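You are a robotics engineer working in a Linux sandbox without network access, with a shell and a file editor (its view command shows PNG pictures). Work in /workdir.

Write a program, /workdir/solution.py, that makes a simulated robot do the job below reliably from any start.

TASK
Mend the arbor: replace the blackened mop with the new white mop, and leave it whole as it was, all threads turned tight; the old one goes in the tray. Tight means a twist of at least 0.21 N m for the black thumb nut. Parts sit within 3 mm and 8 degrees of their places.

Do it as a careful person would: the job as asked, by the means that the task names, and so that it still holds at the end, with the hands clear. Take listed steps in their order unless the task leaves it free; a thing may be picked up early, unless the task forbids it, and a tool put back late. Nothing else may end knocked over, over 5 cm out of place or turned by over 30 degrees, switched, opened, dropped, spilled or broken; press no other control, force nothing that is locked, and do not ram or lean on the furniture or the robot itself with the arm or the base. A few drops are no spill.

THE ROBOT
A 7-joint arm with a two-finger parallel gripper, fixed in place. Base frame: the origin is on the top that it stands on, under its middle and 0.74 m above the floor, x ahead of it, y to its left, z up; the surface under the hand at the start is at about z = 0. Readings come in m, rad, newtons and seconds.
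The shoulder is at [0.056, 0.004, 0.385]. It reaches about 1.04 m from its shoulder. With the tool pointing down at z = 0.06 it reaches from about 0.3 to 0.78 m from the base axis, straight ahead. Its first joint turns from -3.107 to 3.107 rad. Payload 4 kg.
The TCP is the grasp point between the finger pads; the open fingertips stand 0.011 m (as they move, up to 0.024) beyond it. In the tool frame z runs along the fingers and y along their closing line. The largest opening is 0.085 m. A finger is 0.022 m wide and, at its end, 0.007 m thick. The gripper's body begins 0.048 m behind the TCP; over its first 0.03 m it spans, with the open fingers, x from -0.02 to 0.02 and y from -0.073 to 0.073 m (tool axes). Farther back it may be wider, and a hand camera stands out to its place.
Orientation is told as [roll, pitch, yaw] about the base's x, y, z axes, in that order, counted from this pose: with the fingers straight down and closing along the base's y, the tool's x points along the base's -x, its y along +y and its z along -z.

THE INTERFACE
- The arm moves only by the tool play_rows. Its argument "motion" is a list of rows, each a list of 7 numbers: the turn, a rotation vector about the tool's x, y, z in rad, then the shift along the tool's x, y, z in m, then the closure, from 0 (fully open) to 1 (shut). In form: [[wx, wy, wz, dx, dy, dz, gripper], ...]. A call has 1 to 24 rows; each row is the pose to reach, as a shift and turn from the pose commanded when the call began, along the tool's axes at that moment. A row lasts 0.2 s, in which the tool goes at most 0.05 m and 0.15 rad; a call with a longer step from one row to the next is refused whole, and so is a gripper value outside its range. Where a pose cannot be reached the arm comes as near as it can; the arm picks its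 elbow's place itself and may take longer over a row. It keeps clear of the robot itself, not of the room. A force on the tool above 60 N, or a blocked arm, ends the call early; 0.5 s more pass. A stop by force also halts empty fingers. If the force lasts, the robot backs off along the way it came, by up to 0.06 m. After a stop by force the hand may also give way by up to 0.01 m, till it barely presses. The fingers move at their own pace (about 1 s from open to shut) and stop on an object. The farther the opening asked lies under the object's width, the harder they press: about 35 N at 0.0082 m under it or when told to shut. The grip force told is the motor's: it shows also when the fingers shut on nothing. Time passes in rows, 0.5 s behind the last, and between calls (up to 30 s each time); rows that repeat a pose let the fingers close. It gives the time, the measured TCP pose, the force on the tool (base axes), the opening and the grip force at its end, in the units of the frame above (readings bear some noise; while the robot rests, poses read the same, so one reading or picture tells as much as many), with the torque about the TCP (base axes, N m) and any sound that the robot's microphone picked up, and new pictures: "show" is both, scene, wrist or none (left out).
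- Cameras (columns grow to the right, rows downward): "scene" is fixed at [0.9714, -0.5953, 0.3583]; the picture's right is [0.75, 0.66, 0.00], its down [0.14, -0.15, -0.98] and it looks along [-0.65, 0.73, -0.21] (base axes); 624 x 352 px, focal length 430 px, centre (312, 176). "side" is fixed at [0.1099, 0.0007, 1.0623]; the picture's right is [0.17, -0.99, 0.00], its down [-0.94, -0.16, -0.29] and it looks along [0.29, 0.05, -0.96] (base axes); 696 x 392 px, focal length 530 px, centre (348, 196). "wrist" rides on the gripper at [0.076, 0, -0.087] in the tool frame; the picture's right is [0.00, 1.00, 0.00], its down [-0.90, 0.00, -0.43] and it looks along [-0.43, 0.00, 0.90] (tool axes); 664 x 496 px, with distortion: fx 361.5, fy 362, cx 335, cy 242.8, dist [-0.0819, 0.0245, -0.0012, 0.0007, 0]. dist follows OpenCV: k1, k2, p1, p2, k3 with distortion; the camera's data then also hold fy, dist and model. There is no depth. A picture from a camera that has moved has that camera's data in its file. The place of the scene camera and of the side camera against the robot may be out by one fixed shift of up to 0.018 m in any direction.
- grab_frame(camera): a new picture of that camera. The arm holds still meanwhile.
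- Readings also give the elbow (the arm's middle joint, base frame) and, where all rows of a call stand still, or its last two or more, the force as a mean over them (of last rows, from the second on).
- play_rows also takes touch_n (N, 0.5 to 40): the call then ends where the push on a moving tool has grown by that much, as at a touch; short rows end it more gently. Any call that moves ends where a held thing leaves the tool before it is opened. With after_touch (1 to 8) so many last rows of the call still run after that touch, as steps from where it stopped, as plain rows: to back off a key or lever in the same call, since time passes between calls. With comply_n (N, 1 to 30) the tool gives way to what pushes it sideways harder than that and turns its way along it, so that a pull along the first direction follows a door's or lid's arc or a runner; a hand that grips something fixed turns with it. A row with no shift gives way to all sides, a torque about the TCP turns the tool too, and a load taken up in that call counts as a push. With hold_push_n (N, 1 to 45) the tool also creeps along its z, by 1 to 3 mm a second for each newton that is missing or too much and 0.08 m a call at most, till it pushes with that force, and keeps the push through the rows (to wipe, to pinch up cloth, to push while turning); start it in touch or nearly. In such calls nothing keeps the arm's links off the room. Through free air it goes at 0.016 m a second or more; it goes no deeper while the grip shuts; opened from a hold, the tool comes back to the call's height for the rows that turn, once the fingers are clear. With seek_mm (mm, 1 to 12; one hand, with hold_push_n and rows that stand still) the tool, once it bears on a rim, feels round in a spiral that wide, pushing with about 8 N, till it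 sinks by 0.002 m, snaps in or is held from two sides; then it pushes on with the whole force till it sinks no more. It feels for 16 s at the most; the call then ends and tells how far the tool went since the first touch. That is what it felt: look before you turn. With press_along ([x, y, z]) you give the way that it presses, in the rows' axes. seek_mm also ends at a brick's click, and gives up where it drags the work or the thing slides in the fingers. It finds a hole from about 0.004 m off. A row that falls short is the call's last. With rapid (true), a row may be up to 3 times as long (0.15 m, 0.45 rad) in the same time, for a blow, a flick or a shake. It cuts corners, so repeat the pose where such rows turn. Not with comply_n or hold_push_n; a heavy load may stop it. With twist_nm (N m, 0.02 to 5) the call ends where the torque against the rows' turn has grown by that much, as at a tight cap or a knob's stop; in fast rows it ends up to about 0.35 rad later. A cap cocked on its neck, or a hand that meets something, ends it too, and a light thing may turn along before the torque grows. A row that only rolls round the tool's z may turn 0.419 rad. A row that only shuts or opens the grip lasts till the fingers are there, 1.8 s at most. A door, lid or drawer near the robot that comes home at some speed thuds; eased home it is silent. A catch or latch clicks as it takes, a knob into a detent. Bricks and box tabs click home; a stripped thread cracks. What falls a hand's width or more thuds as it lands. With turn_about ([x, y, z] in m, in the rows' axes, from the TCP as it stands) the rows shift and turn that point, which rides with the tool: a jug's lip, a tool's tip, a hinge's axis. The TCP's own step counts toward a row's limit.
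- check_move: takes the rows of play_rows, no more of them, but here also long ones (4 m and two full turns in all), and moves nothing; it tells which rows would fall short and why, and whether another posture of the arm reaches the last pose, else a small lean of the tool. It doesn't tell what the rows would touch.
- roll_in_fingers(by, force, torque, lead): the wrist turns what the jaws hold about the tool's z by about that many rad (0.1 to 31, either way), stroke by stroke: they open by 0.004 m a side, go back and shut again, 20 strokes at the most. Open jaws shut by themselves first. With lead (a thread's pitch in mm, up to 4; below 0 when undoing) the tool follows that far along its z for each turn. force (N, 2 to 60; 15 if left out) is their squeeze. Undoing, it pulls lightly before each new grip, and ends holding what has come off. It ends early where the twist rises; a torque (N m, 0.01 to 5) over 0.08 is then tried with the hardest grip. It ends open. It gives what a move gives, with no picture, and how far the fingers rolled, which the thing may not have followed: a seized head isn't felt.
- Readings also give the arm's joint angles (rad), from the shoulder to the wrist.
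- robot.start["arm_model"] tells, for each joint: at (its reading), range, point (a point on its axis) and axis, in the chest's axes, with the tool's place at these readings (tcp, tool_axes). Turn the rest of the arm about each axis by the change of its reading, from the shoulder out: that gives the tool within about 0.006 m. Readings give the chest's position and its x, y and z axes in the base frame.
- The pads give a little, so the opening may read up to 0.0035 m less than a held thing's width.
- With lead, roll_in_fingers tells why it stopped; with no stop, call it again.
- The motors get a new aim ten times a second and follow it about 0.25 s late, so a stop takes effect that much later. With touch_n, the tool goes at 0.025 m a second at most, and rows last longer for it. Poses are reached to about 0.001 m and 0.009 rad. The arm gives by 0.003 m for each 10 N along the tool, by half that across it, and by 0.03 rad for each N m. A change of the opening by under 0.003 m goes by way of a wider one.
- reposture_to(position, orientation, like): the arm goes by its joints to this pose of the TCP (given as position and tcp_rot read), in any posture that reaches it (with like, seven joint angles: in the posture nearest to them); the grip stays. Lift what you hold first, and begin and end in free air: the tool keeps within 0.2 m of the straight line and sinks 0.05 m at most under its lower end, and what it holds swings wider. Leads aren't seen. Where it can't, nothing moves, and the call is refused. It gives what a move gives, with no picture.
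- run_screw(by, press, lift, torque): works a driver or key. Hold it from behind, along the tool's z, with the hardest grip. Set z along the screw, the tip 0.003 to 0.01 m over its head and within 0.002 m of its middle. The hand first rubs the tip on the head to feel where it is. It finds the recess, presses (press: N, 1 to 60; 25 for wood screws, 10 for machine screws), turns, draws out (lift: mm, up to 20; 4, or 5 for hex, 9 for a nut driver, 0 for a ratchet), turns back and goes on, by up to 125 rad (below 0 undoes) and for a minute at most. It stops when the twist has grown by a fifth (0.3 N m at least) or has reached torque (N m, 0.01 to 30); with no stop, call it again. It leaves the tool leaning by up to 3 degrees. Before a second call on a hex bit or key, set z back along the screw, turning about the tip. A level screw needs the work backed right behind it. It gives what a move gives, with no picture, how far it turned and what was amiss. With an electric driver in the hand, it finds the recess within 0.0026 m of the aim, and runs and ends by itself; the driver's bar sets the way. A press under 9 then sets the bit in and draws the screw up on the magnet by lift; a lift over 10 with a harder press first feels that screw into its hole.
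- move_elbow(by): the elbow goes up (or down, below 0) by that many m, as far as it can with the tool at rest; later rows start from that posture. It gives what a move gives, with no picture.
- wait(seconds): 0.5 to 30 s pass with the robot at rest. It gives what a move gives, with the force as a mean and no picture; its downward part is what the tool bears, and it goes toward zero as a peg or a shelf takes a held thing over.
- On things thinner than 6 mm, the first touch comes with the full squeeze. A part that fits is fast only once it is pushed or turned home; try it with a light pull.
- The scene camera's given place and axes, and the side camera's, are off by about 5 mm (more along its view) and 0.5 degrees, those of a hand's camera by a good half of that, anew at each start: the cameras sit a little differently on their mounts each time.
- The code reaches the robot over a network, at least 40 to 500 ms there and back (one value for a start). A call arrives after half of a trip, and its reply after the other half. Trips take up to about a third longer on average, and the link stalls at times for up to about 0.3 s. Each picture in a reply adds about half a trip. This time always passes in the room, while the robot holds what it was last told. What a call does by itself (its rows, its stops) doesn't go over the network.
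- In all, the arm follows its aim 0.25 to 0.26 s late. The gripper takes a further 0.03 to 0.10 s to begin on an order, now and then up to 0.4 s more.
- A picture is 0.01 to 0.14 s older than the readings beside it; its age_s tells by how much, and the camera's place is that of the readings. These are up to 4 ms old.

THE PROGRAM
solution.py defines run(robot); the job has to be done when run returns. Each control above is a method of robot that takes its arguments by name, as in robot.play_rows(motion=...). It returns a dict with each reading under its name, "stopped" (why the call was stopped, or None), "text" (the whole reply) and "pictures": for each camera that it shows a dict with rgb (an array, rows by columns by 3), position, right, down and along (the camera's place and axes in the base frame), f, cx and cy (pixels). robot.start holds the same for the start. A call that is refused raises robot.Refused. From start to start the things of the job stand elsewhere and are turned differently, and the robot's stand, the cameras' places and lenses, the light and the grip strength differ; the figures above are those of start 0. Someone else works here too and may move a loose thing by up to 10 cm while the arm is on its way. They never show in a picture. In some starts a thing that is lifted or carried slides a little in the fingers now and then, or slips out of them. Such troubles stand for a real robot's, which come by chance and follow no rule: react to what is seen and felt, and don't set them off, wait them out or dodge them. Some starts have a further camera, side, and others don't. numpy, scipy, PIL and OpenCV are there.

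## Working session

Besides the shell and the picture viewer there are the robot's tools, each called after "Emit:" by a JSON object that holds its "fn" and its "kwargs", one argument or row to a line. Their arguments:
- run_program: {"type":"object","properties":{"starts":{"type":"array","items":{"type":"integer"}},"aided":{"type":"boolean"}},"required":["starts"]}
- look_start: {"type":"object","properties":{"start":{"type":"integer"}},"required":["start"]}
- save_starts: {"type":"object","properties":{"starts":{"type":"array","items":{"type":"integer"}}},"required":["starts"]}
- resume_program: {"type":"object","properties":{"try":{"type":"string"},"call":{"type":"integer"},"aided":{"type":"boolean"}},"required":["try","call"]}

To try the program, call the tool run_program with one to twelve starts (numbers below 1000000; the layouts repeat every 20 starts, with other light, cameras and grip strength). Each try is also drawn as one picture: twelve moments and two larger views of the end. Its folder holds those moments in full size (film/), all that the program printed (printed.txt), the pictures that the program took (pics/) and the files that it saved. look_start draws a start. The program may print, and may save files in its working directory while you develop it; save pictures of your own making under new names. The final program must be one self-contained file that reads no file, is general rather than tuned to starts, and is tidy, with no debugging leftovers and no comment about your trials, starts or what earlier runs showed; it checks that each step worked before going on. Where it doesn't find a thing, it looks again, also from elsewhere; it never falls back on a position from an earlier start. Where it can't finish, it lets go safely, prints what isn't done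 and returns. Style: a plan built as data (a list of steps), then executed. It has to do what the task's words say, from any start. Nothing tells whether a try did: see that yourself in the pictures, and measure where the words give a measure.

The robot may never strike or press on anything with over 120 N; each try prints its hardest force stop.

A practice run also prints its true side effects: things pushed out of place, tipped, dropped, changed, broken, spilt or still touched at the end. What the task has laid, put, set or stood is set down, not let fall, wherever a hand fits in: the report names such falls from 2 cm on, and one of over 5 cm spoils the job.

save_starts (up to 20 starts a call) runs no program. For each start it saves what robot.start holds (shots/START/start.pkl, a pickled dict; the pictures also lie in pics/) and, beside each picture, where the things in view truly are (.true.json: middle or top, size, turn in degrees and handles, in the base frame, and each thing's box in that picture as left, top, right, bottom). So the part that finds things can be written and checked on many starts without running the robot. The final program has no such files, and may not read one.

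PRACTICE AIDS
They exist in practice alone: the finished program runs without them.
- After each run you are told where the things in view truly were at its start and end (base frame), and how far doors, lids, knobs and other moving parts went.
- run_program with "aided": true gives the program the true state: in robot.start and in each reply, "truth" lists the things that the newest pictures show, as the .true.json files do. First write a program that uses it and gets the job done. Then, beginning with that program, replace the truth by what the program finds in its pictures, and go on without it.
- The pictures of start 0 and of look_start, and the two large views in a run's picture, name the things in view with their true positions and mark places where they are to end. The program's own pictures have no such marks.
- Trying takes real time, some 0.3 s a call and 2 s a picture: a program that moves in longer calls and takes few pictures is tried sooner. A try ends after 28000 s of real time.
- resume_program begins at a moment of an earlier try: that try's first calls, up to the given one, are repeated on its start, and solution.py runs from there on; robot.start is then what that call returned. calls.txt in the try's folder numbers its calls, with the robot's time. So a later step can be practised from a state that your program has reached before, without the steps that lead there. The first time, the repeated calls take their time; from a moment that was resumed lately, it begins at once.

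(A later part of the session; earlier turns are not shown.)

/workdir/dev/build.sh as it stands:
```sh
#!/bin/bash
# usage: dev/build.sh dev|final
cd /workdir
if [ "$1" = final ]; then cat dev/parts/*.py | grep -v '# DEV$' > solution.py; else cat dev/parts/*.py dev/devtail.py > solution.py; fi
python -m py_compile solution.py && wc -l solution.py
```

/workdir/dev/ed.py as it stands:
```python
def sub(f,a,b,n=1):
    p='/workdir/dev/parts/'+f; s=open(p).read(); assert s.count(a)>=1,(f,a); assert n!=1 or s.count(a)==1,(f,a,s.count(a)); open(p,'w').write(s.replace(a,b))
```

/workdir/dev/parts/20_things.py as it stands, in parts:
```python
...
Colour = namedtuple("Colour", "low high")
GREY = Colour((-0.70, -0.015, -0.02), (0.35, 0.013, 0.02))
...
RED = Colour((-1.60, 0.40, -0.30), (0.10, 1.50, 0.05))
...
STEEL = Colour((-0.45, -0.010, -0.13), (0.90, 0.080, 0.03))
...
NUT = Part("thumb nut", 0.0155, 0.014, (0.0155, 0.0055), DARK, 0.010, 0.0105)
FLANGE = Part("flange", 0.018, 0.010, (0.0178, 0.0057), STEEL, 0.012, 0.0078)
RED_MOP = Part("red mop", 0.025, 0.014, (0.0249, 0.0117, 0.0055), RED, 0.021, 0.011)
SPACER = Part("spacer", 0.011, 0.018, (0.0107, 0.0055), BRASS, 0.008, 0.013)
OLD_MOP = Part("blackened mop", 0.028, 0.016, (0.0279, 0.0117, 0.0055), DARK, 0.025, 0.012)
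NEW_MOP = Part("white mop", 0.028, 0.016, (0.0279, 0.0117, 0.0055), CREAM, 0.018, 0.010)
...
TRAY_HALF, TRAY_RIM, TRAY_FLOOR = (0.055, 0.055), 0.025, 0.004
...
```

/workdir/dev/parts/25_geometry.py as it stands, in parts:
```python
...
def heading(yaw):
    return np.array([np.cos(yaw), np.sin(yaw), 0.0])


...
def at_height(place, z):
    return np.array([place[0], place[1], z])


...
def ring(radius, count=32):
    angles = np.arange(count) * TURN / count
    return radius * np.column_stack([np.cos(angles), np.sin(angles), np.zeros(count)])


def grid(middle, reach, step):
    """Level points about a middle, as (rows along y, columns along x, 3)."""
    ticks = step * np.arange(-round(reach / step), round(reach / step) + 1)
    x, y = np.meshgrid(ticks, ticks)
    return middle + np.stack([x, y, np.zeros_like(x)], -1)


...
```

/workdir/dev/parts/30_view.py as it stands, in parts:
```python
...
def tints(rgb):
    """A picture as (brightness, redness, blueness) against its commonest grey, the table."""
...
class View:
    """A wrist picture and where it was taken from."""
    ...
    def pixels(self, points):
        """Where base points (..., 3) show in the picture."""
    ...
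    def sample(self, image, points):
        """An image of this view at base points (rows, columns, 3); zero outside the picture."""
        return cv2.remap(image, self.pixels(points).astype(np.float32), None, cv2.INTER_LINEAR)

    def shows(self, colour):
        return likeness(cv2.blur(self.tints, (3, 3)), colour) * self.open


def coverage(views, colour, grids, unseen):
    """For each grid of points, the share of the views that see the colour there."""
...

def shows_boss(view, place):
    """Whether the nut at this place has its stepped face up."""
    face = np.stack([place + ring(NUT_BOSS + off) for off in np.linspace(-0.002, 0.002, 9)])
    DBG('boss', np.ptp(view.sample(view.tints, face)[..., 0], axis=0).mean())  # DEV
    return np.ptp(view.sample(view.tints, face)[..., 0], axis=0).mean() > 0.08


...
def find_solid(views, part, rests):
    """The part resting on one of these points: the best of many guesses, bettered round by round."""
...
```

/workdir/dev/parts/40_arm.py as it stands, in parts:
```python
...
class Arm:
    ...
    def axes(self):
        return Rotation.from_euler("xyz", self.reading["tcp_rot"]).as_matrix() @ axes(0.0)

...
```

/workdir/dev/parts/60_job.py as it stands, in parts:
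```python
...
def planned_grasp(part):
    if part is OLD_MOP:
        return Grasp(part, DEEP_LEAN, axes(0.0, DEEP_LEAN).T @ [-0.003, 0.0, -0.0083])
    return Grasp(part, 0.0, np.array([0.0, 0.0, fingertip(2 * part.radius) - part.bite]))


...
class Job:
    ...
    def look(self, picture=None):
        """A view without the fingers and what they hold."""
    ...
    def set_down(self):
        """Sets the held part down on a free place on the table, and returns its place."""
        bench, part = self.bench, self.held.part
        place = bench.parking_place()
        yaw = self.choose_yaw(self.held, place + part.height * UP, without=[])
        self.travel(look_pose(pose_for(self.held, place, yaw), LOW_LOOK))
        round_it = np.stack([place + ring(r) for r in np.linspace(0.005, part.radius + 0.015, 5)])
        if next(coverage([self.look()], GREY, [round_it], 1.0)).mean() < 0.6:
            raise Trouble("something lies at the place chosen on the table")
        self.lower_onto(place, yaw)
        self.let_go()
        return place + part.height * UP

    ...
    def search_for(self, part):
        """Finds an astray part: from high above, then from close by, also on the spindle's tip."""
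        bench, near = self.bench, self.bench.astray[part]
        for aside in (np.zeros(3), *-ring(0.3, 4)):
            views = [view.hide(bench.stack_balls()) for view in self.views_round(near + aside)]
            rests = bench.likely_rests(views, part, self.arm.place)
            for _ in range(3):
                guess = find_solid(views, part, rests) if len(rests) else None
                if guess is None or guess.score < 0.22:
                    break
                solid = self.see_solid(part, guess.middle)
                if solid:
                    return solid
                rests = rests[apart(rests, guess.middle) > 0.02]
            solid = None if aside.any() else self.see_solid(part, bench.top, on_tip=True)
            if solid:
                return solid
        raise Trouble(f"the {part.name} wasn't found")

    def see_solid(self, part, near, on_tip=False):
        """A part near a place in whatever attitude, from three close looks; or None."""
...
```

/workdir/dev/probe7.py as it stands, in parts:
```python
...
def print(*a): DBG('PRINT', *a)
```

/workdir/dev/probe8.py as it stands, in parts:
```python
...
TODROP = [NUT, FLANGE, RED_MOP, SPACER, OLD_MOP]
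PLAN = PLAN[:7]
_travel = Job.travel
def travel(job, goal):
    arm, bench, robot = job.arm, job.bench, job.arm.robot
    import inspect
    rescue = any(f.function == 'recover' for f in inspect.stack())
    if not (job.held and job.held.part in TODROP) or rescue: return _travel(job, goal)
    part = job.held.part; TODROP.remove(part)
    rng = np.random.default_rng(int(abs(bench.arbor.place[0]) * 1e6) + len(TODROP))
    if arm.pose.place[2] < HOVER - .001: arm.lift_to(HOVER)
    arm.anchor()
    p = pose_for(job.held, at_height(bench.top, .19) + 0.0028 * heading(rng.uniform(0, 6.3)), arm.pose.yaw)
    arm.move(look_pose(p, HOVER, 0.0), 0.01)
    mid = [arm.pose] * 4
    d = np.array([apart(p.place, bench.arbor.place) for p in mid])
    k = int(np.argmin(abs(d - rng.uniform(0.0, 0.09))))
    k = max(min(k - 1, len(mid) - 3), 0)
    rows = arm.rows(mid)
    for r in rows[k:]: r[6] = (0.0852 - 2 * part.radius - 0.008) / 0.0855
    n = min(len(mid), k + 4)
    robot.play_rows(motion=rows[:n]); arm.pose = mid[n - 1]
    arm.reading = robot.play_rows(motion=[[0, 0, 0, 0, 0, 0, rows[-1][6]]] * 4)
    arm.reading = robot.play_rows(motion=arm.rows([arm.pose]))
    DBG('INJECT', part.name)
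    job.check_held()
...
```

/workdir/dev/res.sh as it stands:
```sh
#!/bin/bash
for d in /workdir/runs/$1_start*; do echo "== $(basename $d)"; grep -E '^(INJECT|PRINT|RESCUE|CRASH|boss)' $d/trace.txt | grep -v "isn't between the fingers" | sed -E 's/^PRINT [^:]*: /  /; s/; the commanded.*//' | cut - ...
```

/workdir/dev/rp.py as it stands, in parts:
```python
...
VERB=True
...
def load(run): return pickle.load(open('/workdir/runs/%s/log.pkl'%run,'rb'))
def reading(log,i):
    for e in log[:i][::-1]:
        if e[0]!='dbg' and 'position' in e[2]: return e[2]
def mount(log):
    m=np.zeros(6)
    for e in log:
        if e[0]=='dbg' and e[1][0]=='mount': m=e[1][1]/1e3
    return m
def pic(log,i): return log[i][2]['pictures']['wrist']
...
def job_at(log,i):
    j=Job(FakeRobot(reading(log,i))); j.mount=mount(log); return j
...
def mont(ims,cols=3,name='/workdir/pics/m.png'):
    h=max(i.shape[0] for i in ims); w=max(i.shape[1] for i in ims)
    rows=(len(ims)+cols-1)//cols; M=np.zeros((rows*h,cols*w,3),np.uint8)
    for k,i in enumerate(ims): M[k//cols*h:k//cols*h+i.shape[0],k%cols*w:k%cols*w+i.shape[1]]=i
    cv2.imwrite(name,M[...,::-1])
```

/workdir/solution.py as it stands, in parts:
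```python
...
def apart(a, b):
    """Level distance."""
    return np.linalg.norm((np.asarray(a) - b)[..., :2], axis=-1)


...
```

View /workdir/pics/m.png

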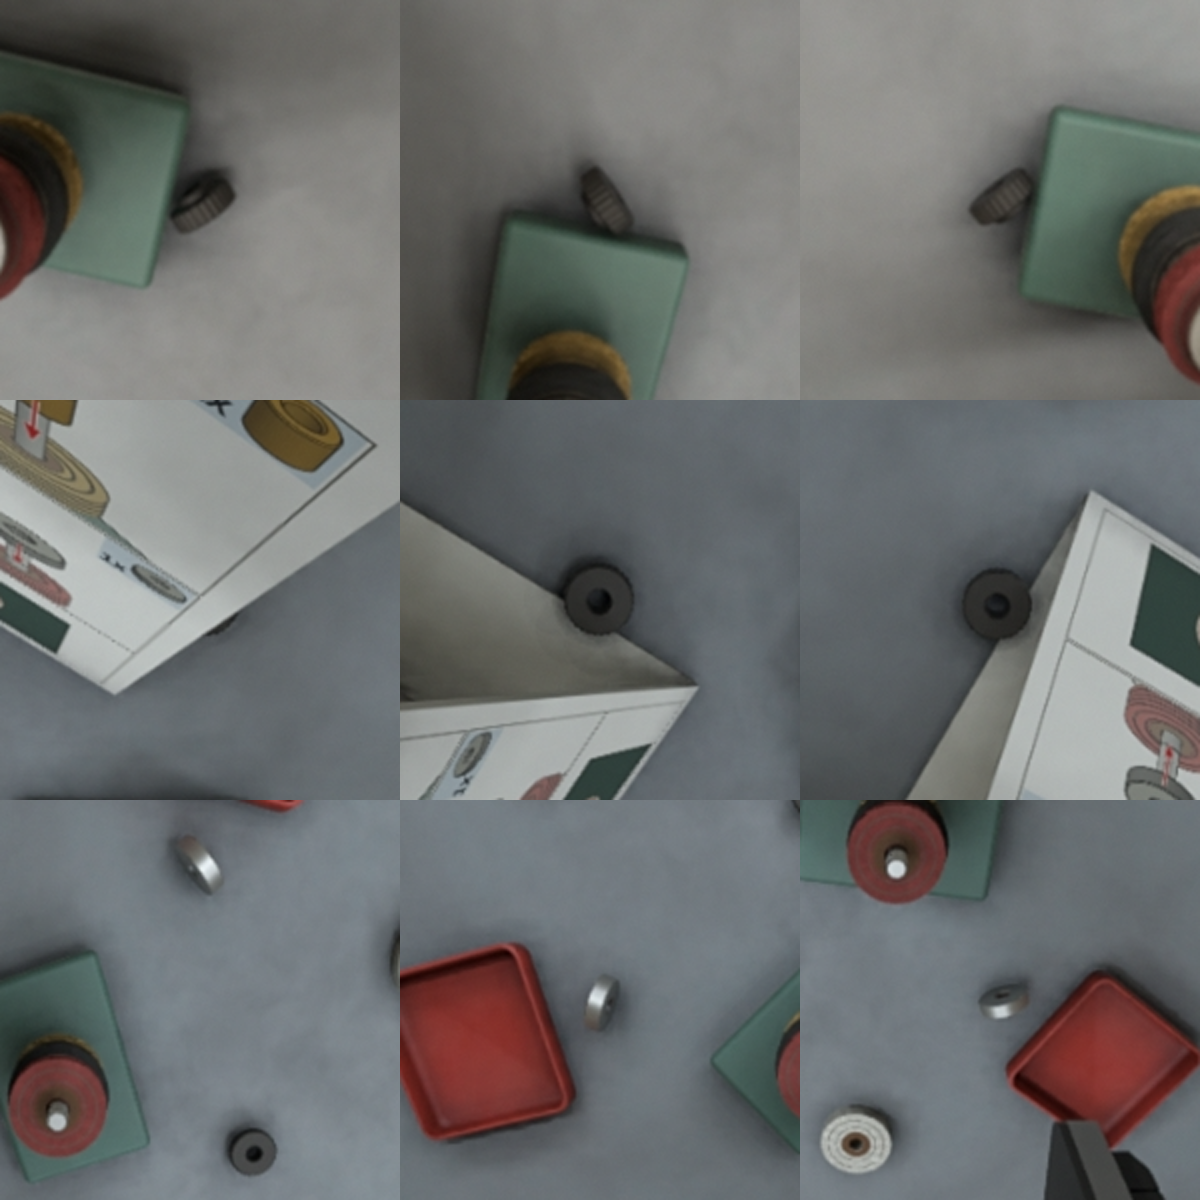

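```bash
cd /workdir && cat > /tmp/a.py <<'E'
exec(open('/workdir/dev/rp.py').read()); VERB=False
log=load('024_start54'); k=[i for i,e in enumerate(log) if e[0]=='dbg' and e[1][0]=='RESCUE' and e[1][1]=='flange'][0]
k0=max(i for i,e in enumerate(log[:k]) if e[0]=='dbg' and e[1][0] in('INJECT',))
ps=[i for i in range(k0,k) if log[i][0]=='grab_frame']
for i in ps[:20]: print(i,np.round(reading(log,i)['position'],2),end='; ')
print()
for e in log[k0:k]:
    if e[0]=='dbg' and e[1][0]=='solid': print(np.round(e[1][2],3),np.round(e[1][3],2),round(e[1][4],2))
c=np.array([.655,.036,.017])
for trio in ([271,273,275],[294,296,298]):
    views=[job_at(log,i).look(pic(log,i)) for i in trio]
    s=find_solid(views,FLANGE,grid(at_height(c,0),.018,.002).reshape(-1,3)); print(trio,s)
    for v in views:
        t=v.sample(v.tints,c+np.random.default_rng(0).normal(0,.004,(1,200,3)))[0]; print(np.round(np.percentile(t,[10,50,90],axis=0).T,3).tolist())
E
python /tmp/a.py
```

```text
254 [0.52 0.1  0.42]; 256 [0.52 0.1  0.42]; 258 [0.52 0.1  0.42]; 267 [0.48 0.09 0.21]; 271 [0.52 0.1  0.42]; 273 [0.52 0.1  0.42]; 275 [0.52 0.1  0.42]; 278 [0.37 0.2  0.26]; 280 [0.37 0.2  0.26]; 282 [0.37 0.2  0.26]; 286 [0.38 0.2  0.26]; 288 [0.39 0.2  0.26]; 290 [0.38 0.2  0.26]; 294 [0.52 0.1  0.26]; 296 [0.52 0.1  0.26]; 298 [0.52 0.1  0.26]; 303 [0.39 0.16 0.42]; 305 [0.39 0.17 0.42]; 307 [0.39 0.17 0.42]; 311 [ 0.52 -0.2   0.42]; 
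[0.369 0.199 0.016] [-0.11 -0.95 -0.3 ] 0.3
[0.374 0.21  0.014] [ 0.56 -0.57  0.6 ] 0.21
[0.384 0.197 0.016] [-0.09 -0.95 -0.31] 0.28
[0.378 0.209 0.017] [ 0.48  0.54 -0.69] 0.21
[0.655 0.031 0.016] [ 0.72 -0.66  0.21] 0.19
[0.519 0.105 0.157] [0.99 0.15 0.  ] 0.26
[0.651 0.032 0.039] [ 0.12  0.99 -0.08] 0.22
[0.398 0.189 0.022] [0.06 0.75 0.65] 0.36
[0.371 0.21  0.016] [ 0.61 -0.49  0.62] 0.21
[0.412 0.185 0.024] [-0.1  -0.73 -0.67] 0.27
[0.375 0.21  0.026] [-0.34 -0.34  0.88] 0.21
[0.651 0.032 0.026] [-0.91  0.41  0.11] 0.2
[0.395 0.196 0.017] [0.07 0.94 0.35] 0.32
[0.377 0.209 0.017] [-0.44 -0.53  0.73] 0.2
[ 0.647 -0.113  0.015] [ 0.33  0.93 -0.17] 0.27
[ 0.654 -0.118  0.016] [-0.95 -0.32 -0.04] 0.23
[0.661 0.04  0.026] [-0.72  0.69 -0.1 ] 0.21
[0.655 0.037 0.016] [ 0.87 -0.49  0.02] 0.21
[271, 273, 275] Solid(middle=array([0.65519041, 0.03156716, 0.01574139]), pole=array([ 0.72412454, -0.65638896,  0.21165348]), score=0.19136391740565226)
[[-0.62, 0.083, 0.558], [-0.004, 0.027, 0.035], [-0.056, -0.033, -0.025]]
[[-0.561, 0.128, 0.64], [0.014, 0.026, 0.035], [-0.04, -0.031, -0.014]]
[[-0.764, -0.38, 0.407], [0.007, 0.026, 0.052], [-0.054, -0.036, -0.027]]
[294, 296, 298] Solid(middle=array([0.65636914, 0.03710303, 0.01627891]), pole=array([ 0.78384936, -0.62090946,  0.00718516]), score=0.25807554006903055)
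[[-1.065, -0.447, -0.179], [-0.001, 0.024, 0.154], [-0.078, -0.038, -0.026]]
[[-0.776, -0.211, 0.55], [0.0, 0.028, 0.064], [-0.055, -0.037, -0.024]]
[[-0.578, -0.098, 0.688], [-0.0, 0.025, 0.043], [-0.046, -0.03, -0.025]]
```

```bash
cd /workdir && cat > /tmp/a.py <<'E'
exec(open('/workdir/dev/rp.py').read()); VERB=False
log=load('024_start54')
c=np.array([.655,.036,.017])
V=lambda trio:[job_at(log,i).look(pic(log,i)) for i in trio]
for low in (-.45,-.8,-1.1):
    P=FLANGE._replace(colour=Colour((low,-.01,-.13),(1.2,.08,.03)))
    out=[]
    for trio,p in (([271,273,275],c),([294,296,298],c),([271,273,275],[.372,.2,0]),([278,280,282],[.372,.205,0]),([294,296,298],[.49,-.047,0])):
        s=find_solid(V(trio),P,grid(at_height(p,0),.018,.002).reshape(-1,3)); out.append(round(s.score,2))
    print(low,out)
v=V([296])[0]; x,y=v.pixels(c).astype(int)
ims=[]
for i in (294,296,298):
    v=V([i])[0]; x,y=v.pixels(c).astype(int); sl=np.s_[max(y-45,0):y+45,max(x-45,0):x+45]
    ims+=[cv2.resize(pic(log,i)['rgb'][sl],None,fx=3,fy=3),cv2.resize(np.dstack([v.shows(STEEL)*255,v.shows(GREY)*255,0*v.open])[sl].astype(np.uint8),None,fx=3,fy=3)]
mont(ims,6)
E
python /tmp/a.py
```

```text
-0.45 [0.19, 0.26, 0.3, 0.24, 0.37]
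-0.8 [0.21, 0.3, 0.3, 0.38, 0.55]
-1.1 [0.21, 0.3, 0.3, 0.38, 0.57]
```

View /workdir/pics/m.png

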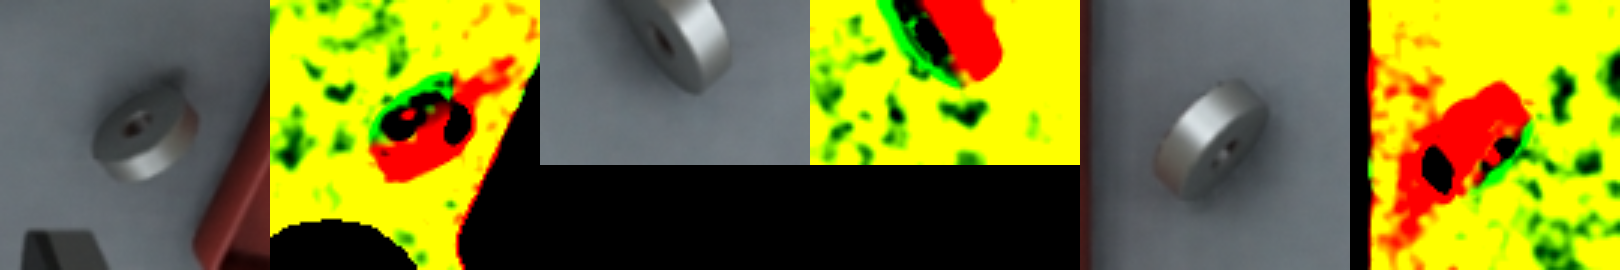

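```bash
cd /workdir && cat > /tmp/e7.py <<'E'
exec(open('/workdir/dev/ed.py').read())
J='60_job.py'
sub(J,'''            solid = None if aside.any() else self.see_solid(part, bench.top, on_tip=True)
            if solid:
                return solid
''','''            if not aside.any():
                solid = self.see_solid(part, bench.top, on_tip=True)
                if solid and solid.pole[2] > 0.7 and apart(solid.middle, bench.top) < 0.006:
                    return solid
''')
E
python /tmp/e7.py; sed -i 's/0.0028 \* heading/rng.uniform(.0012,.0022) * heading/; s/    arm.move(look_pose(p, HOVER, 0.0), 0.01)/    arm.move(look_pose(p, HOVER, 0.0), 0.01); arm.lift_to(p.place[2] - .19 + .171 + part.height, .005)/; s/^TODROP = .*/TODROP = [NUT, NUT, FLANGE, FLANGE, RED_MOP, SPACER, SPACER]/; s/PLAN\[:7\]/PLAN[:6]/' dev/probe8.py; dev/build.sh dev && cat dev/probe8.py >> solution.py
```

```text
1428 solution.py
```

Emit:
{"fn": "run_program", "kwargs": {
  "starts": [55,56,58],
  "aided": true
}}

```text
start 55: the program ran to its end; ended at 932 s after 449 calls; force stops 0; side effects: none; picture: runs/025_start55/film.png
truly, at the start (base frame, m): arbor block middle [0.619, 0.292, 0.083], turned -20.0 degrees; yellow sisal mop middle [0.619, 0.292, 0.062], turned -20.0 degrees; brass spacer middle [0.619, 0.292, 0.078], turned -20.0 degrees; white mop middle [0.683, 0.062, 0.008], turned 136.0 degrees; brass spacer middle [0.619, 0.292, 0.112], turned -20.0 degrees; red felt mop middle [0.619, 0.292, 0.128], turned -20.0 degrees; steel flange middle [0.619, 0.292, 0.14], turned -20.0 degrees; black thumb nut middle [0.619, 0.292, 0.152], turned -20.0 degrees; blackened mop middle [0.619, 0.292, 0.095], turned -20.0 degrees; scrap top [0.83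, 0.196, 0.004], turned -18.0 degrees
truly, at the end (base frame, m): arbor block middle [0.619, 0.292, 0.083], turned -20.0 degrees; yellow sisal mop middle [0.619, 0.292, 0.062], turned -20.0 degrees; brass spacer middle [0.619, 0.292, 0.078], turned -20.0 degrees; white mop middle [0.683, 0.062, 0.008], turned 136.0 degrees; brass spacer middle [0.619, 0.292, 0.112], turned -20.0 degrees; red felt mop middle [0.619, 0.292, 0.128], turned -20.0 degrees; steel flange middle [0.619, 0.292, 0.14], turned -20.0 degrees; black thumb nut middle [0.609, 0.3, 0.16], turned 29.0 degrees; blackened mop middle [0.619, 0.292, 0.095], turned -20.0 degrees; scrap top [0.83, 0.196, 0.004], turned -18.0 degrees; arbor leaflet middle [0.299, 0.394, 0.133], turned 13.0 degrees
real 798 s

start 56: the program ran to its end; ended at 676 s after 393 calls; force stops 0; side effects: none; picture: runs/025_start56/film.png
truly, at the start (base frame, m): arbor block middle [0.452, 0.056, 0.083], turned 41.0 degrees; steel flange middle [0.452, 0.056, 0.05], turned 41.0 degrees; yellow sisal mop middle [0.452, 0.056, 0.062], turned 41.0 degrees; brass spacer middle [0.452, 0.056, 0.078], turned 41.0 degrees; white mop middle [0.419, 0.194, 0.008], turned -3.0 degrees; brass spacer middle [0.452, 0.056, 0.112], turned 41.0 degrees; red felt mop middle [0.452, 0.056, 0.128], turned 41.0 degrees; steel flange middle [0.452, 0.056, 0.14], turned 41.0 degrees; black thumb nut middle [0.452, 0.056, 0.152], turned 41.0 degrees; blackened mop middle [0.452, 0.056, 0.095], turned 41.0 degrees; scrap top [0.727, 0.084, 0.004], turned -11.0 degrees
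truly, at the end (base frame, m): arbor block middle [0.452, 0.056, 0.083], turned 41.0 degrees; yellow sisal mop middle [0.452, 0.056, 0.062], turned 41.0 degrees; white mop middle [0.409, 0.217, 0.008], turned -5.0 degrees; brass spacer middle [0.386, -0.079, 0.009], turned 25.0 degrees; red felt mop middle [0.597, 0.031, 0.007], turned 37.0 degrees; steel flange middle [0.533, 0.182, 0.005], turned 55.0 degrees; black thumb nut middle [0.534, -0.067, 0.007], turned -47.0 degrees; blackened mop middle [0.452, 0.056, 0.095], turned 41.0 degrees; scrap top [0.727, 0.084, 0.004], turned -11.0 degrees; tray middle [0.727, 0.084, 0.013], turned -11.0 degrees; arbor leaflet middle [0.266, 0.375, 0.133], turned 11.0 degrees
real 621 s

start 58: the program ran to its end; ended at 758 s after 414 calls; force stops 0; side effects: none; picture: runs/025_start58/film.png
truly, at the start (base frame, m): arbor block middle [0.35, 0.284, 0.083], turned 53.0 degrees; steel flange middle [0.35, 0.284, 0.05], turned 53.0 degrees; yellow sisal mop middle [0.35, 0.284, 0.062], turned 53.0 degrees; brass spacer middle [0.35, 0.284, 0.078], turned 53.0 degrees; white mop middle [0.209, 0.362, 0.008], turned -127.0 degrees; brass spacer middle [0.35, 0.284, 0.112], turned 53.0 degrees; red felt mop middle [0.35, 0.284, 0.128], turned 53.0 degrees; steel flange middle [0.35, 0.284, 0.14], turned 53.0 degrees; black thumb nut middle [0.35, 0.284, 0.152], turned 53.0 degrees; blackened mop middle [0.35, 0.284, 0.095], turned 53.0 degrees; scrap top [0.346, 0.498, 0.004], turned -121.0 degrees
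truly, at the end (base frame, m): arbor block middle [0.35, 0.284, 0.083], turned 53.0 degrees; yellow sisal mop middle [0.35, 0.284, 0.062], turned 53.0 degrees; white mop middle [0.209, 0.362, 0.008], turned -127.0 degrees; brass spacer middle [0.554, 0.314, 0.009], turned 33.0 degrees; red felt mop middle [0.415, 0.144, 0.007], turned 34.0 degrees; steel flange middle [0.475, 0.364, 0.005], turned 37.0 degrees; black thumb nut middle [0.494, 0.253, 0.007], turned 143.0 degrees; blackened mop middle [0.35, 0.284, 0.095], turned 56.0 degrees; scrap top [0.346, 0.498, 0.004], turned -121.0 degrees; tray middle [0.346, 0.498, 0.013], turned -121.0 degrees
real 649 s
```

```bash
cd /workdir && dev/res.sh 025 | cut -c1-100 | awk '!s[$0]++ || /INJECT/'; grep -E '^(solid|astray)' runs/025_start55/trace.txt | head -8 | cut -c1-120; grep -o 'thunut[^ ]*' runs/025_start55/trace.txt | uniq | tail -5
```

```text
== 025_start55
2 INJECT thumb nut
RESCUE thumb nut FAIL r0.68 a0.01 z0.160 t90 -> r0.68 a0.01 z0.160 t90
the thumb nut wasn't found
lay the nut aside; lay the flange aside; lay the red mop aside; lay the spacer aside
== 025_start56
2 INJECT thumb nut
RESCUE thumb nut FAIL r0.48 a0.24 z0.007 t0 -> r0.57 a0.14 z0.070 t0
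something lies at the place chosen on the table
boss 0.025
RESCUE thumb nut ok r0.54 a0.15 z0.007 t0 -> r0.54 a0.15 z0.007 t0
2 INJECT flange
INJECT red mop
2 INJECT spacer
the white mop is on, the nut is tight and the blackened mop is in the tray.
== 025_start58
INJECT thumb nut
boss 0.222
boss 0.054
RESCUE thumb nut ok r0.42 a0.11 z0.007 t180 -> r0.56 a0.15 z0.007 t0
2 INJECT flange
INJECT red mop
2 INJECT spacer
solid thumb nut [0.6826,0.0816,0.0017] [-0.0385,0.9881,0.1487] 0.162
solid thumb nut [0.6087,0.2998,0.159] [-0.4637,0.8856,-0.0263] 0.488
solid thumb nut [0.6738,0.0892,0.007] [0.3395,-0.7367,0.5847] 0.227
solid thumb nut [0.679,0.0742,0.0159] [0.8407,0.54,-0.0404] 0.189
solid thumb nut [0.005,0.4811,0.017] [-0.0435,-0.947,-0.3182] 0.225
solid thumb nut [0.0329,0.501,0.0087] [-0.0771,-0.9516,-0.2976] 0.013
solid thumb nut [-0.0531,0.4576,0.0233] [0.6127,0.7405,-0.2763] 0.224
solid thumb nut [-0.0262,0.4826,0.0244] [-0.6939,-0.7168,-0.0679] 0.012
thunut[0.619,0.292,0.152]/0
thunut[0.617,0.291,0.166]/20
thunut[0.607,0.301,0.16]/96
thunut[0.607,0.301,0.16]/97
thunut[0.609,0.3,0.16]/90
```

```bash
cd /workdir && cat > /tmp/e8.py <<'E'
exec(open('/workdir/dev/ed.py').read())
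sub('60_job.py','''                if solid and solid.pole[2] > 0.7 and apart(solid.middle, bench.top) < 0.006:
''','''                if solid and solid.score > 0.33:
''')
E
python /tmp/e8.py; cat > /tmp/a.py <<'E'
exec(open('/workdir/dev/rp.py').read()); VERB=False
log=load('025_start56'); k=[i for i,e in enumerate(log) if e[0]=='dbg' and e[1][0]=='RESCUE'][0]
i=max(i for i in range(k) if log[i][0]=='grab_frame')
v=View(pic(log,i),mount(log)); print(reading(log,i)['position'],reading(log,i)['tcp_rot'])
print(np.round(np.percentile(v.tints[100:250,250:420].reshape(-1,3),[5,50,95],axis=0).T,3))
mont([pic(log,i)['rgb'],np.dstack([v.shows(GREY)*255]*3).astype(np.uint8)],2)
E
python /tmp/a.py
```

```text
[0.5729, -0.0064, 0.0913] [0.005, -0.3, -2.203]
[[-0.383 -0.117  0.068]
 [-0.009  0.001  0.011]
 [-0.031 -0.007  0.006]]
```

View /workdir/pics/m.png

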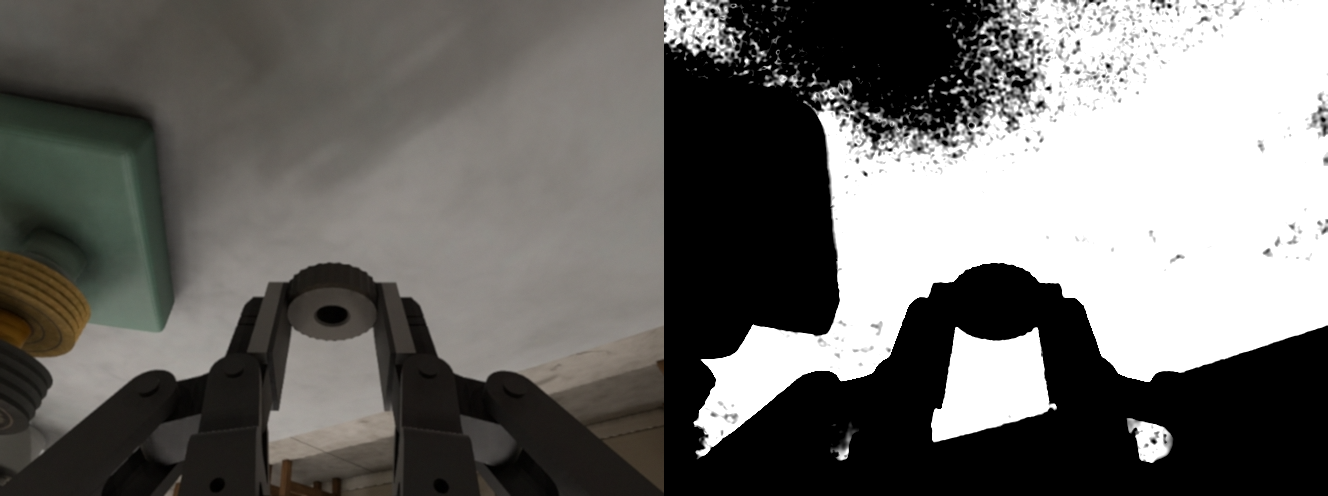

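```bash
cd /workdir && cat > /tmp/a.py <<'E'
exec(open('/workdir/dev/rp.py').read()); VERB=False
import re
res={'bare':[], 'thing':[]}
for d in sorted(glob.glob('/workdir/runs/02[1245]_start*'))+sorted(glob.glob('/workdir/runs/018_start*')):
    log=load(d.split('/')[-1]); m=mount(log)
    for i,e in enumerate(log):
        if e[0]!='grab_frame': continue
        r=reading(log,i)
        if not .08<r['position'][2]<.1: continue
        j=job_at(log,i); j.mount=m; w=r['width']
        held=r['grip_force']>10
        yaw=r['tcp_rot'][2]
        if held:
            part=min((NUT,FLANGE,RED_MOP,SPACER,NEW_MOP),key=lambda p:abs(2*p.radius-w)); j.held=planned_grasp(part)
            place=at_height(j.arm.place-.045*heading(yaw),0)
        else:
            nxt=log[i+1]
            if nxt[0]!='dbg' or nxt[1][0]!='part': continue
            place=at_height(nxt[1][2],0); part=SPACER
        v=j.look(pic(log,i))
        cells=grid(place,part.radius+.015,.001); disc=apart(cells,place)<part.radius+.015
        share=next(coverage([v],GREY,[cells],1.0))[disc].mean()
        t=v.sample(v.tints,cells); op=ndimage.minimum_filter(v.sample(v.open,cells),7)>.99
        g=np.linalg.norm(ndimage.gaussian_gradient_magnitude(t,(1,1,0)),axis=-1) if 0 else np.linalg.norm(np.stack(np.gradient(cv2.GaussianBlur(t,(0,0),1),axis=(0,1)),-1).reshape(*t.shape[:2],-1),axis=-1)
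        res['bare' if held else 'thing'].append((share,np.percentile(g[disc&op],97) if (disc&op).any() else 0,(disc&op).sum()/disc.sum(),d[-11:],i,nxt[1][1] if not held else ''))
    del log
b=res['bare']; print(len(b),'low share',[(round(x[0],2),x[3],x[4]) for x in sorted(b)[:8]]); print('high edge',[(round(x[1],3),x[3],x[4]) for x in sorted(b,key=lambda x:-x[1])[:8]]); print('open',np.percentile([x[2] for x in b],[0,50]))
t=res['thing']; print(len(t),'low edge',[(round(x[1],3),x[5]) for x in sorted(t,key=lambda x:x[1])[:8]])
E
python /tmp/a.py 2>&1 | sed 's/np.float[0-9]*//g'
```

```text
138 low share [((0.5), '025_start56', 191), ((0.8), '022_start45', 490), ((0.83), '022_start47', 795), ((0.84), '024_start50', 507), ((0.86), '022_start45', 811), ((0.87), '025_start56', 440), ((0.87), '022_start44', 422), ((0.88), '024_start50', 228)]
high edge [((0.297), '024_start50', 228), ((0.271), '022_start45', 811), ((0.254), '022_start47', 795), ((0.25), '022_start45', 490), ((0.248), '022_start44', 422), ((0.199), '024_start50', 507), ((0.041), '022_start47', 1051), ((0.038), '025_start58', 254)]
open [0.07705421 1.        ]
245 low edge [((0.182), 'thumb nut'), ((0.185), 'thumb nut'), ((0.185), 'thumb nut'), ((0.189), 'thumb nut'), ((0.189), 'thumb nut'), ((0.192), 'thumb nut'), ((0.193), 'thumb nut'), ((0.198), 'blackened mop')]
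```

```bash
cd /workdir && cat > /tmp/a.py <<'E'
exec(open('/workdir/dev/rp.py').read()); VERB=False
ims=[]
for run,i in (('024_start50',228),('022_start45',811),('024_start50',507)):
    log=load(run); r=reading(log,i); j=job_at(log,i); yaw=r['tcp_rot'][2]; print(r['tcp_rot'],r['width'])
    v=j.look(pic(log,i)); im=pic(log,i)['rgb'].copy(); im[v.open==0,2]=120
    place=at_height(j.arm.place-.045*heading(yaw),0)
    cv2.polylines(im,[v.pixels(place+ring(.03)).astype(np.int32)],True,(255,0,0)); ims.append(im[100:,130:530])
mont(ims,3)
E
python /tmp/a.py
```

```text
[-0.003, 0.95, -2.017] 0.0301
[-0.005, 0.948, -1.669] 0.0218
[-0.004, 0.827, 0.703] 0.0219
```

View /workdir/pics/m.png

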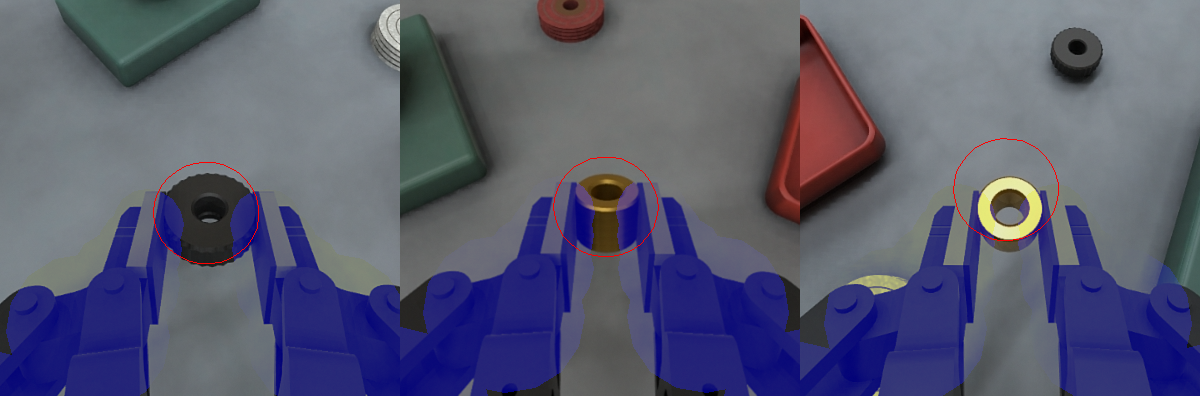

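```bash
cd /workdir && cat > /tmp/e9.py <<'E'
exec(open('/workdir/dev/ed.py').read())
sub('30_view.py','''def shows_boss(''','''def shows_something(view, place, radius):
    """Whether anything with sharp edges, unlike a shadow, is so near a place."""
    cells = grid(place, radius, 0.001)
    slope = np.gradient(cv2.GaussianBlur(view.sample(view.tints, cells), (0, 0), 1), axis=(0, 1))
    counts = (ndimage.minimum_filter(view.sample(view.open, cells), 9) > 0.99) & (apart(cells, place) < radius)
    DBG('something', np.mean(counts * np.linalg.norm(slope, axis=(0, 3)) > 0.1))  # DEV
    return np.mean(counts * np.linalg.norm(slope, axis=(0, 3)) > 0.1) > 0.01


def shows_boss(''')
sub('60_job.py','''        round_it = np.stack([place + ring(r) for r in np.linspace(0.005, part.radius + 0.015, 5)])
        if next(coverage([self.look()], GREY, [round_it], 1.0)).mean() < 0.6:
''','''        if not self.held.lean and shows_something(self.look(), place, part.radius + 0.012):
''')
E
python /tmp/e9.py; cat > /tmp/a.py <<'E'
exec(open('/workdir/dev/rp.py').read())
got=[]
def DBG(*a): got.append(a[1])
res={'bare':[], 'thing':[]}
for d in sorted(glob.glob('/workdir/runs/02[1245]_start*'))+sorted(glob.glob('/workdir/runs/018_start*')):
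    log=load(d.split('/')[-1]); m=mount(log)
    for i,e in enumerate(log):
        if e[0]!='grab_frame': continue
        r=reading(log,i)
        if not .08<r['position'][2]<.1 or abs(r['tcp_rot'][1])>.1: continue
        j=job_at(log,i); j.mount=m; w=r['width']; held=r['grip_force']>10; yaw=r['tcp_rot'][2]
        if held:
            part=min((NUT,FLANGE,RED_MOP,SPACER,NEW_MOP),key=lambda p:abs(2*p.radius-w)); j.held=planned_grasp(part)
            place=at_height(j.arm.place-.045*heading(yaw),0)
        else:
            nxt=log[i+1]
            if nxt[0]!='dbg' or nxt[1][0]!='part': continue
            place=at_height(nxt[1][2],0); part=RED_MOP
        shows_something(j.look(pic(log,i)),place,part.radius+.012)
        res['bare' if held else 'thing'].append((round(float(got[-1]),4),d[-11:],i))
print(len(res['bare']),sorted(res['bare'])[-4:]); print(len(res['thing']),sorted(res['thing'])[:4])
E
python /tmp/a.py
```

```text
103 [(0.0, '025_start56', 587), (0.0, '025_start58', 387), (0.0, '025_start58', 470), (0.0, '025_start58', 617)]
245 [(0.0651, '024_start50', 315), (0.0692, '021_start41', 109), (0.0697, '018_start13', 105), (0.0704, '024_start53', 148)]
```

```bash
cd /workdir && cat > /tmp/a.py <<'E'
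exec(open('/workdir/dev/rp.py').read()); VERB=False
import collections
Q=collections.defaultdict(list); S=collections.defaultdict(list); tray=[]
for d in sorted(glob.glob('/workdir/runs/02[1245]_start*'))+sorted(glob.glob('/workdir/runs/018_start*')):
    log=load(d.split('/')[-1]); m=mount(log); step=''
    for i,e in enumerate(log):
        if e[0]=='dbg' and e[1][0]=='STEP': step=e[1][1]
        if e[0]=='dbg' and e[1][0]=='part':
            r=reading(log,i); z=r['position'][2]; held=r['grip_force']>10
            kind='high' if z>.3 else ('held' if held and abs(e[1][2][2]-z)<.03 else 'stack' if e[1][2][2]>.06 else 'lying')
            if kind!='high' and '021' in d+'' or kind!='high' and '018' in d: Q[kind,e[1][1]].append((round(float(e[1][3]*e[1][6]),2),round(float(e[1][5]),3),round(float(e[1][4]),2)))
        if e[0]=='dbg' and e[1][0]=='shape':
            r=reading(log,i); S[e[1][1],'high' if r['position'][2]>.3 else 'low'].append(round(e[1][4],2))
        if e[0]=='grab_frame' and 'tray' in step:
            r=reading(log,i)
            if r['position'][2]<.06 and r['grip_force']>10:
                j=job_at(log,i); j.held=planned_grasp(OLD_MOP); v=j.look(pic(log,i)); c=at_height(j.arm.place+j.arm.axes@j.held.offset,TRAY_FLOOR)
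                p=np.stack([c+ring(x) for x in (.04,.046)]); o=v.sample(v.open,p).sum(); tray.append((round(float(v.sample(v.shows(RED),p).sum()/max(o,1e-6)),2),int(o)))
for k in sorted(Q): q=np.array(Q[k]); print(k,len(q),'q',np.sort(q[:,0])[:3],'scale',q[:,1].min(),q[:,1].max(),'share',np.sort(q[:,2])[:2])
for k in sorted(S): print(k,len(S[k]),sorted(S[k])[:8])
print(sorted(tray)[:6],len(tray))
E
python /tmp/a.py; awk 'length>110 && !/# DEV$/ {print FILENAME": "FNR": "length}' dev/parts/*.py
```

```text
('held', 'flange') 36 q [0.37 0.42 0.45] scale -0.046 0.025 share [1. 1.]
('held', 'red mop') 36 q [0.62 0.65 0.66] scale -0.02 0.038 share [1. 1.]
('held', 'spacer') 36 q [0.45 0.45 0.47] scale -0.049 0.019 share [1. 1.]
('held', 'thumb nut') 36 q [0.53 0.53 0.53] scale -0.052 0.039 share [1. 1.]
('held', 'white mop') 38 q [0.46 0.47 0.5 ] scale -0.021 0.066 share [1. 1.]
('lying', 'blackened mop') 18 q [0.6  0.61 0.67] scale -0.016 0.0 share [0.84 0.84]
('lying', 'flange') 37 q [0.68 0.73 0.74] scale -0.032 -0.006 share [1. 1.]
('lying', 'red mop') 36 q [0.7 0.7 0.7] scale -0.011 0.015 share [0.99 0.99]
('lying', 'spacer') 37 q [0.73 0.74 0.78] scale -0.022 0.006 share [1. 1.]
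('lying', 'thumb nut') 36 q [0.51 0.53 0.54] scale -0.014 0.037 share [1. 1.]
('lying', 'white mop') 183 q [0.03 0.03 0.04] scale -0.038 0.042 share [0.44 0.44]
('stack', 'blackened mop') 20 q [0.44 0.46 0.48] scale -0.014 0.004 share [0.59 0.59]
('stack', 'flange') 54 q [0.52 0.54 0.55] scale -0.016 0.011 share [0.95 0.98]
('stack', 'red mop') 54 q [0.47 0.51 0.54] scale -0.014 0.008 share [0.97 0.99]
('stack', 'spacer') 73 q [0.41 0.43 0.43] scale -0.014 0.069 share [0.71 0.72]
('stack', 'thumb nut') 342 q [0.13 0.14 0.43] scale -0.069 0.053 share [0.41 0.43]
('stack', 'white mop') 36 q [0.45 0.45 0.46] scale -0.006 0.015 share [0.89 0.9 ]
(2, 'high') 338 [0.45, 0.46, 0.47, 0.47, 0.47, 0.47, 0.47, 0.48]
(2, 'low') 46 [0.64, 0.65, 0.65, 0.65, 0.65, 0.66, 0.66, 0.66]
(3, 'high') 40 [0.03, 0.04, 0.04, 0.04, 0.04, 0.05, 0.14, 0.19]
(4, 'high') 31 [0.21, 0.25, 0.25, 0.27, 0.29, 0.33, 0.36, 0.37]
[(0.0, 40), (0.0, 40), (0.0, 40), (0.71, 39), (0.76, 40), (0.81, 39)] 26
dev/parts/30_view.py: 201: 111
dev/parts/40_arm.py: 15: 113
dev/parts/60_job.py: 355: 113
```

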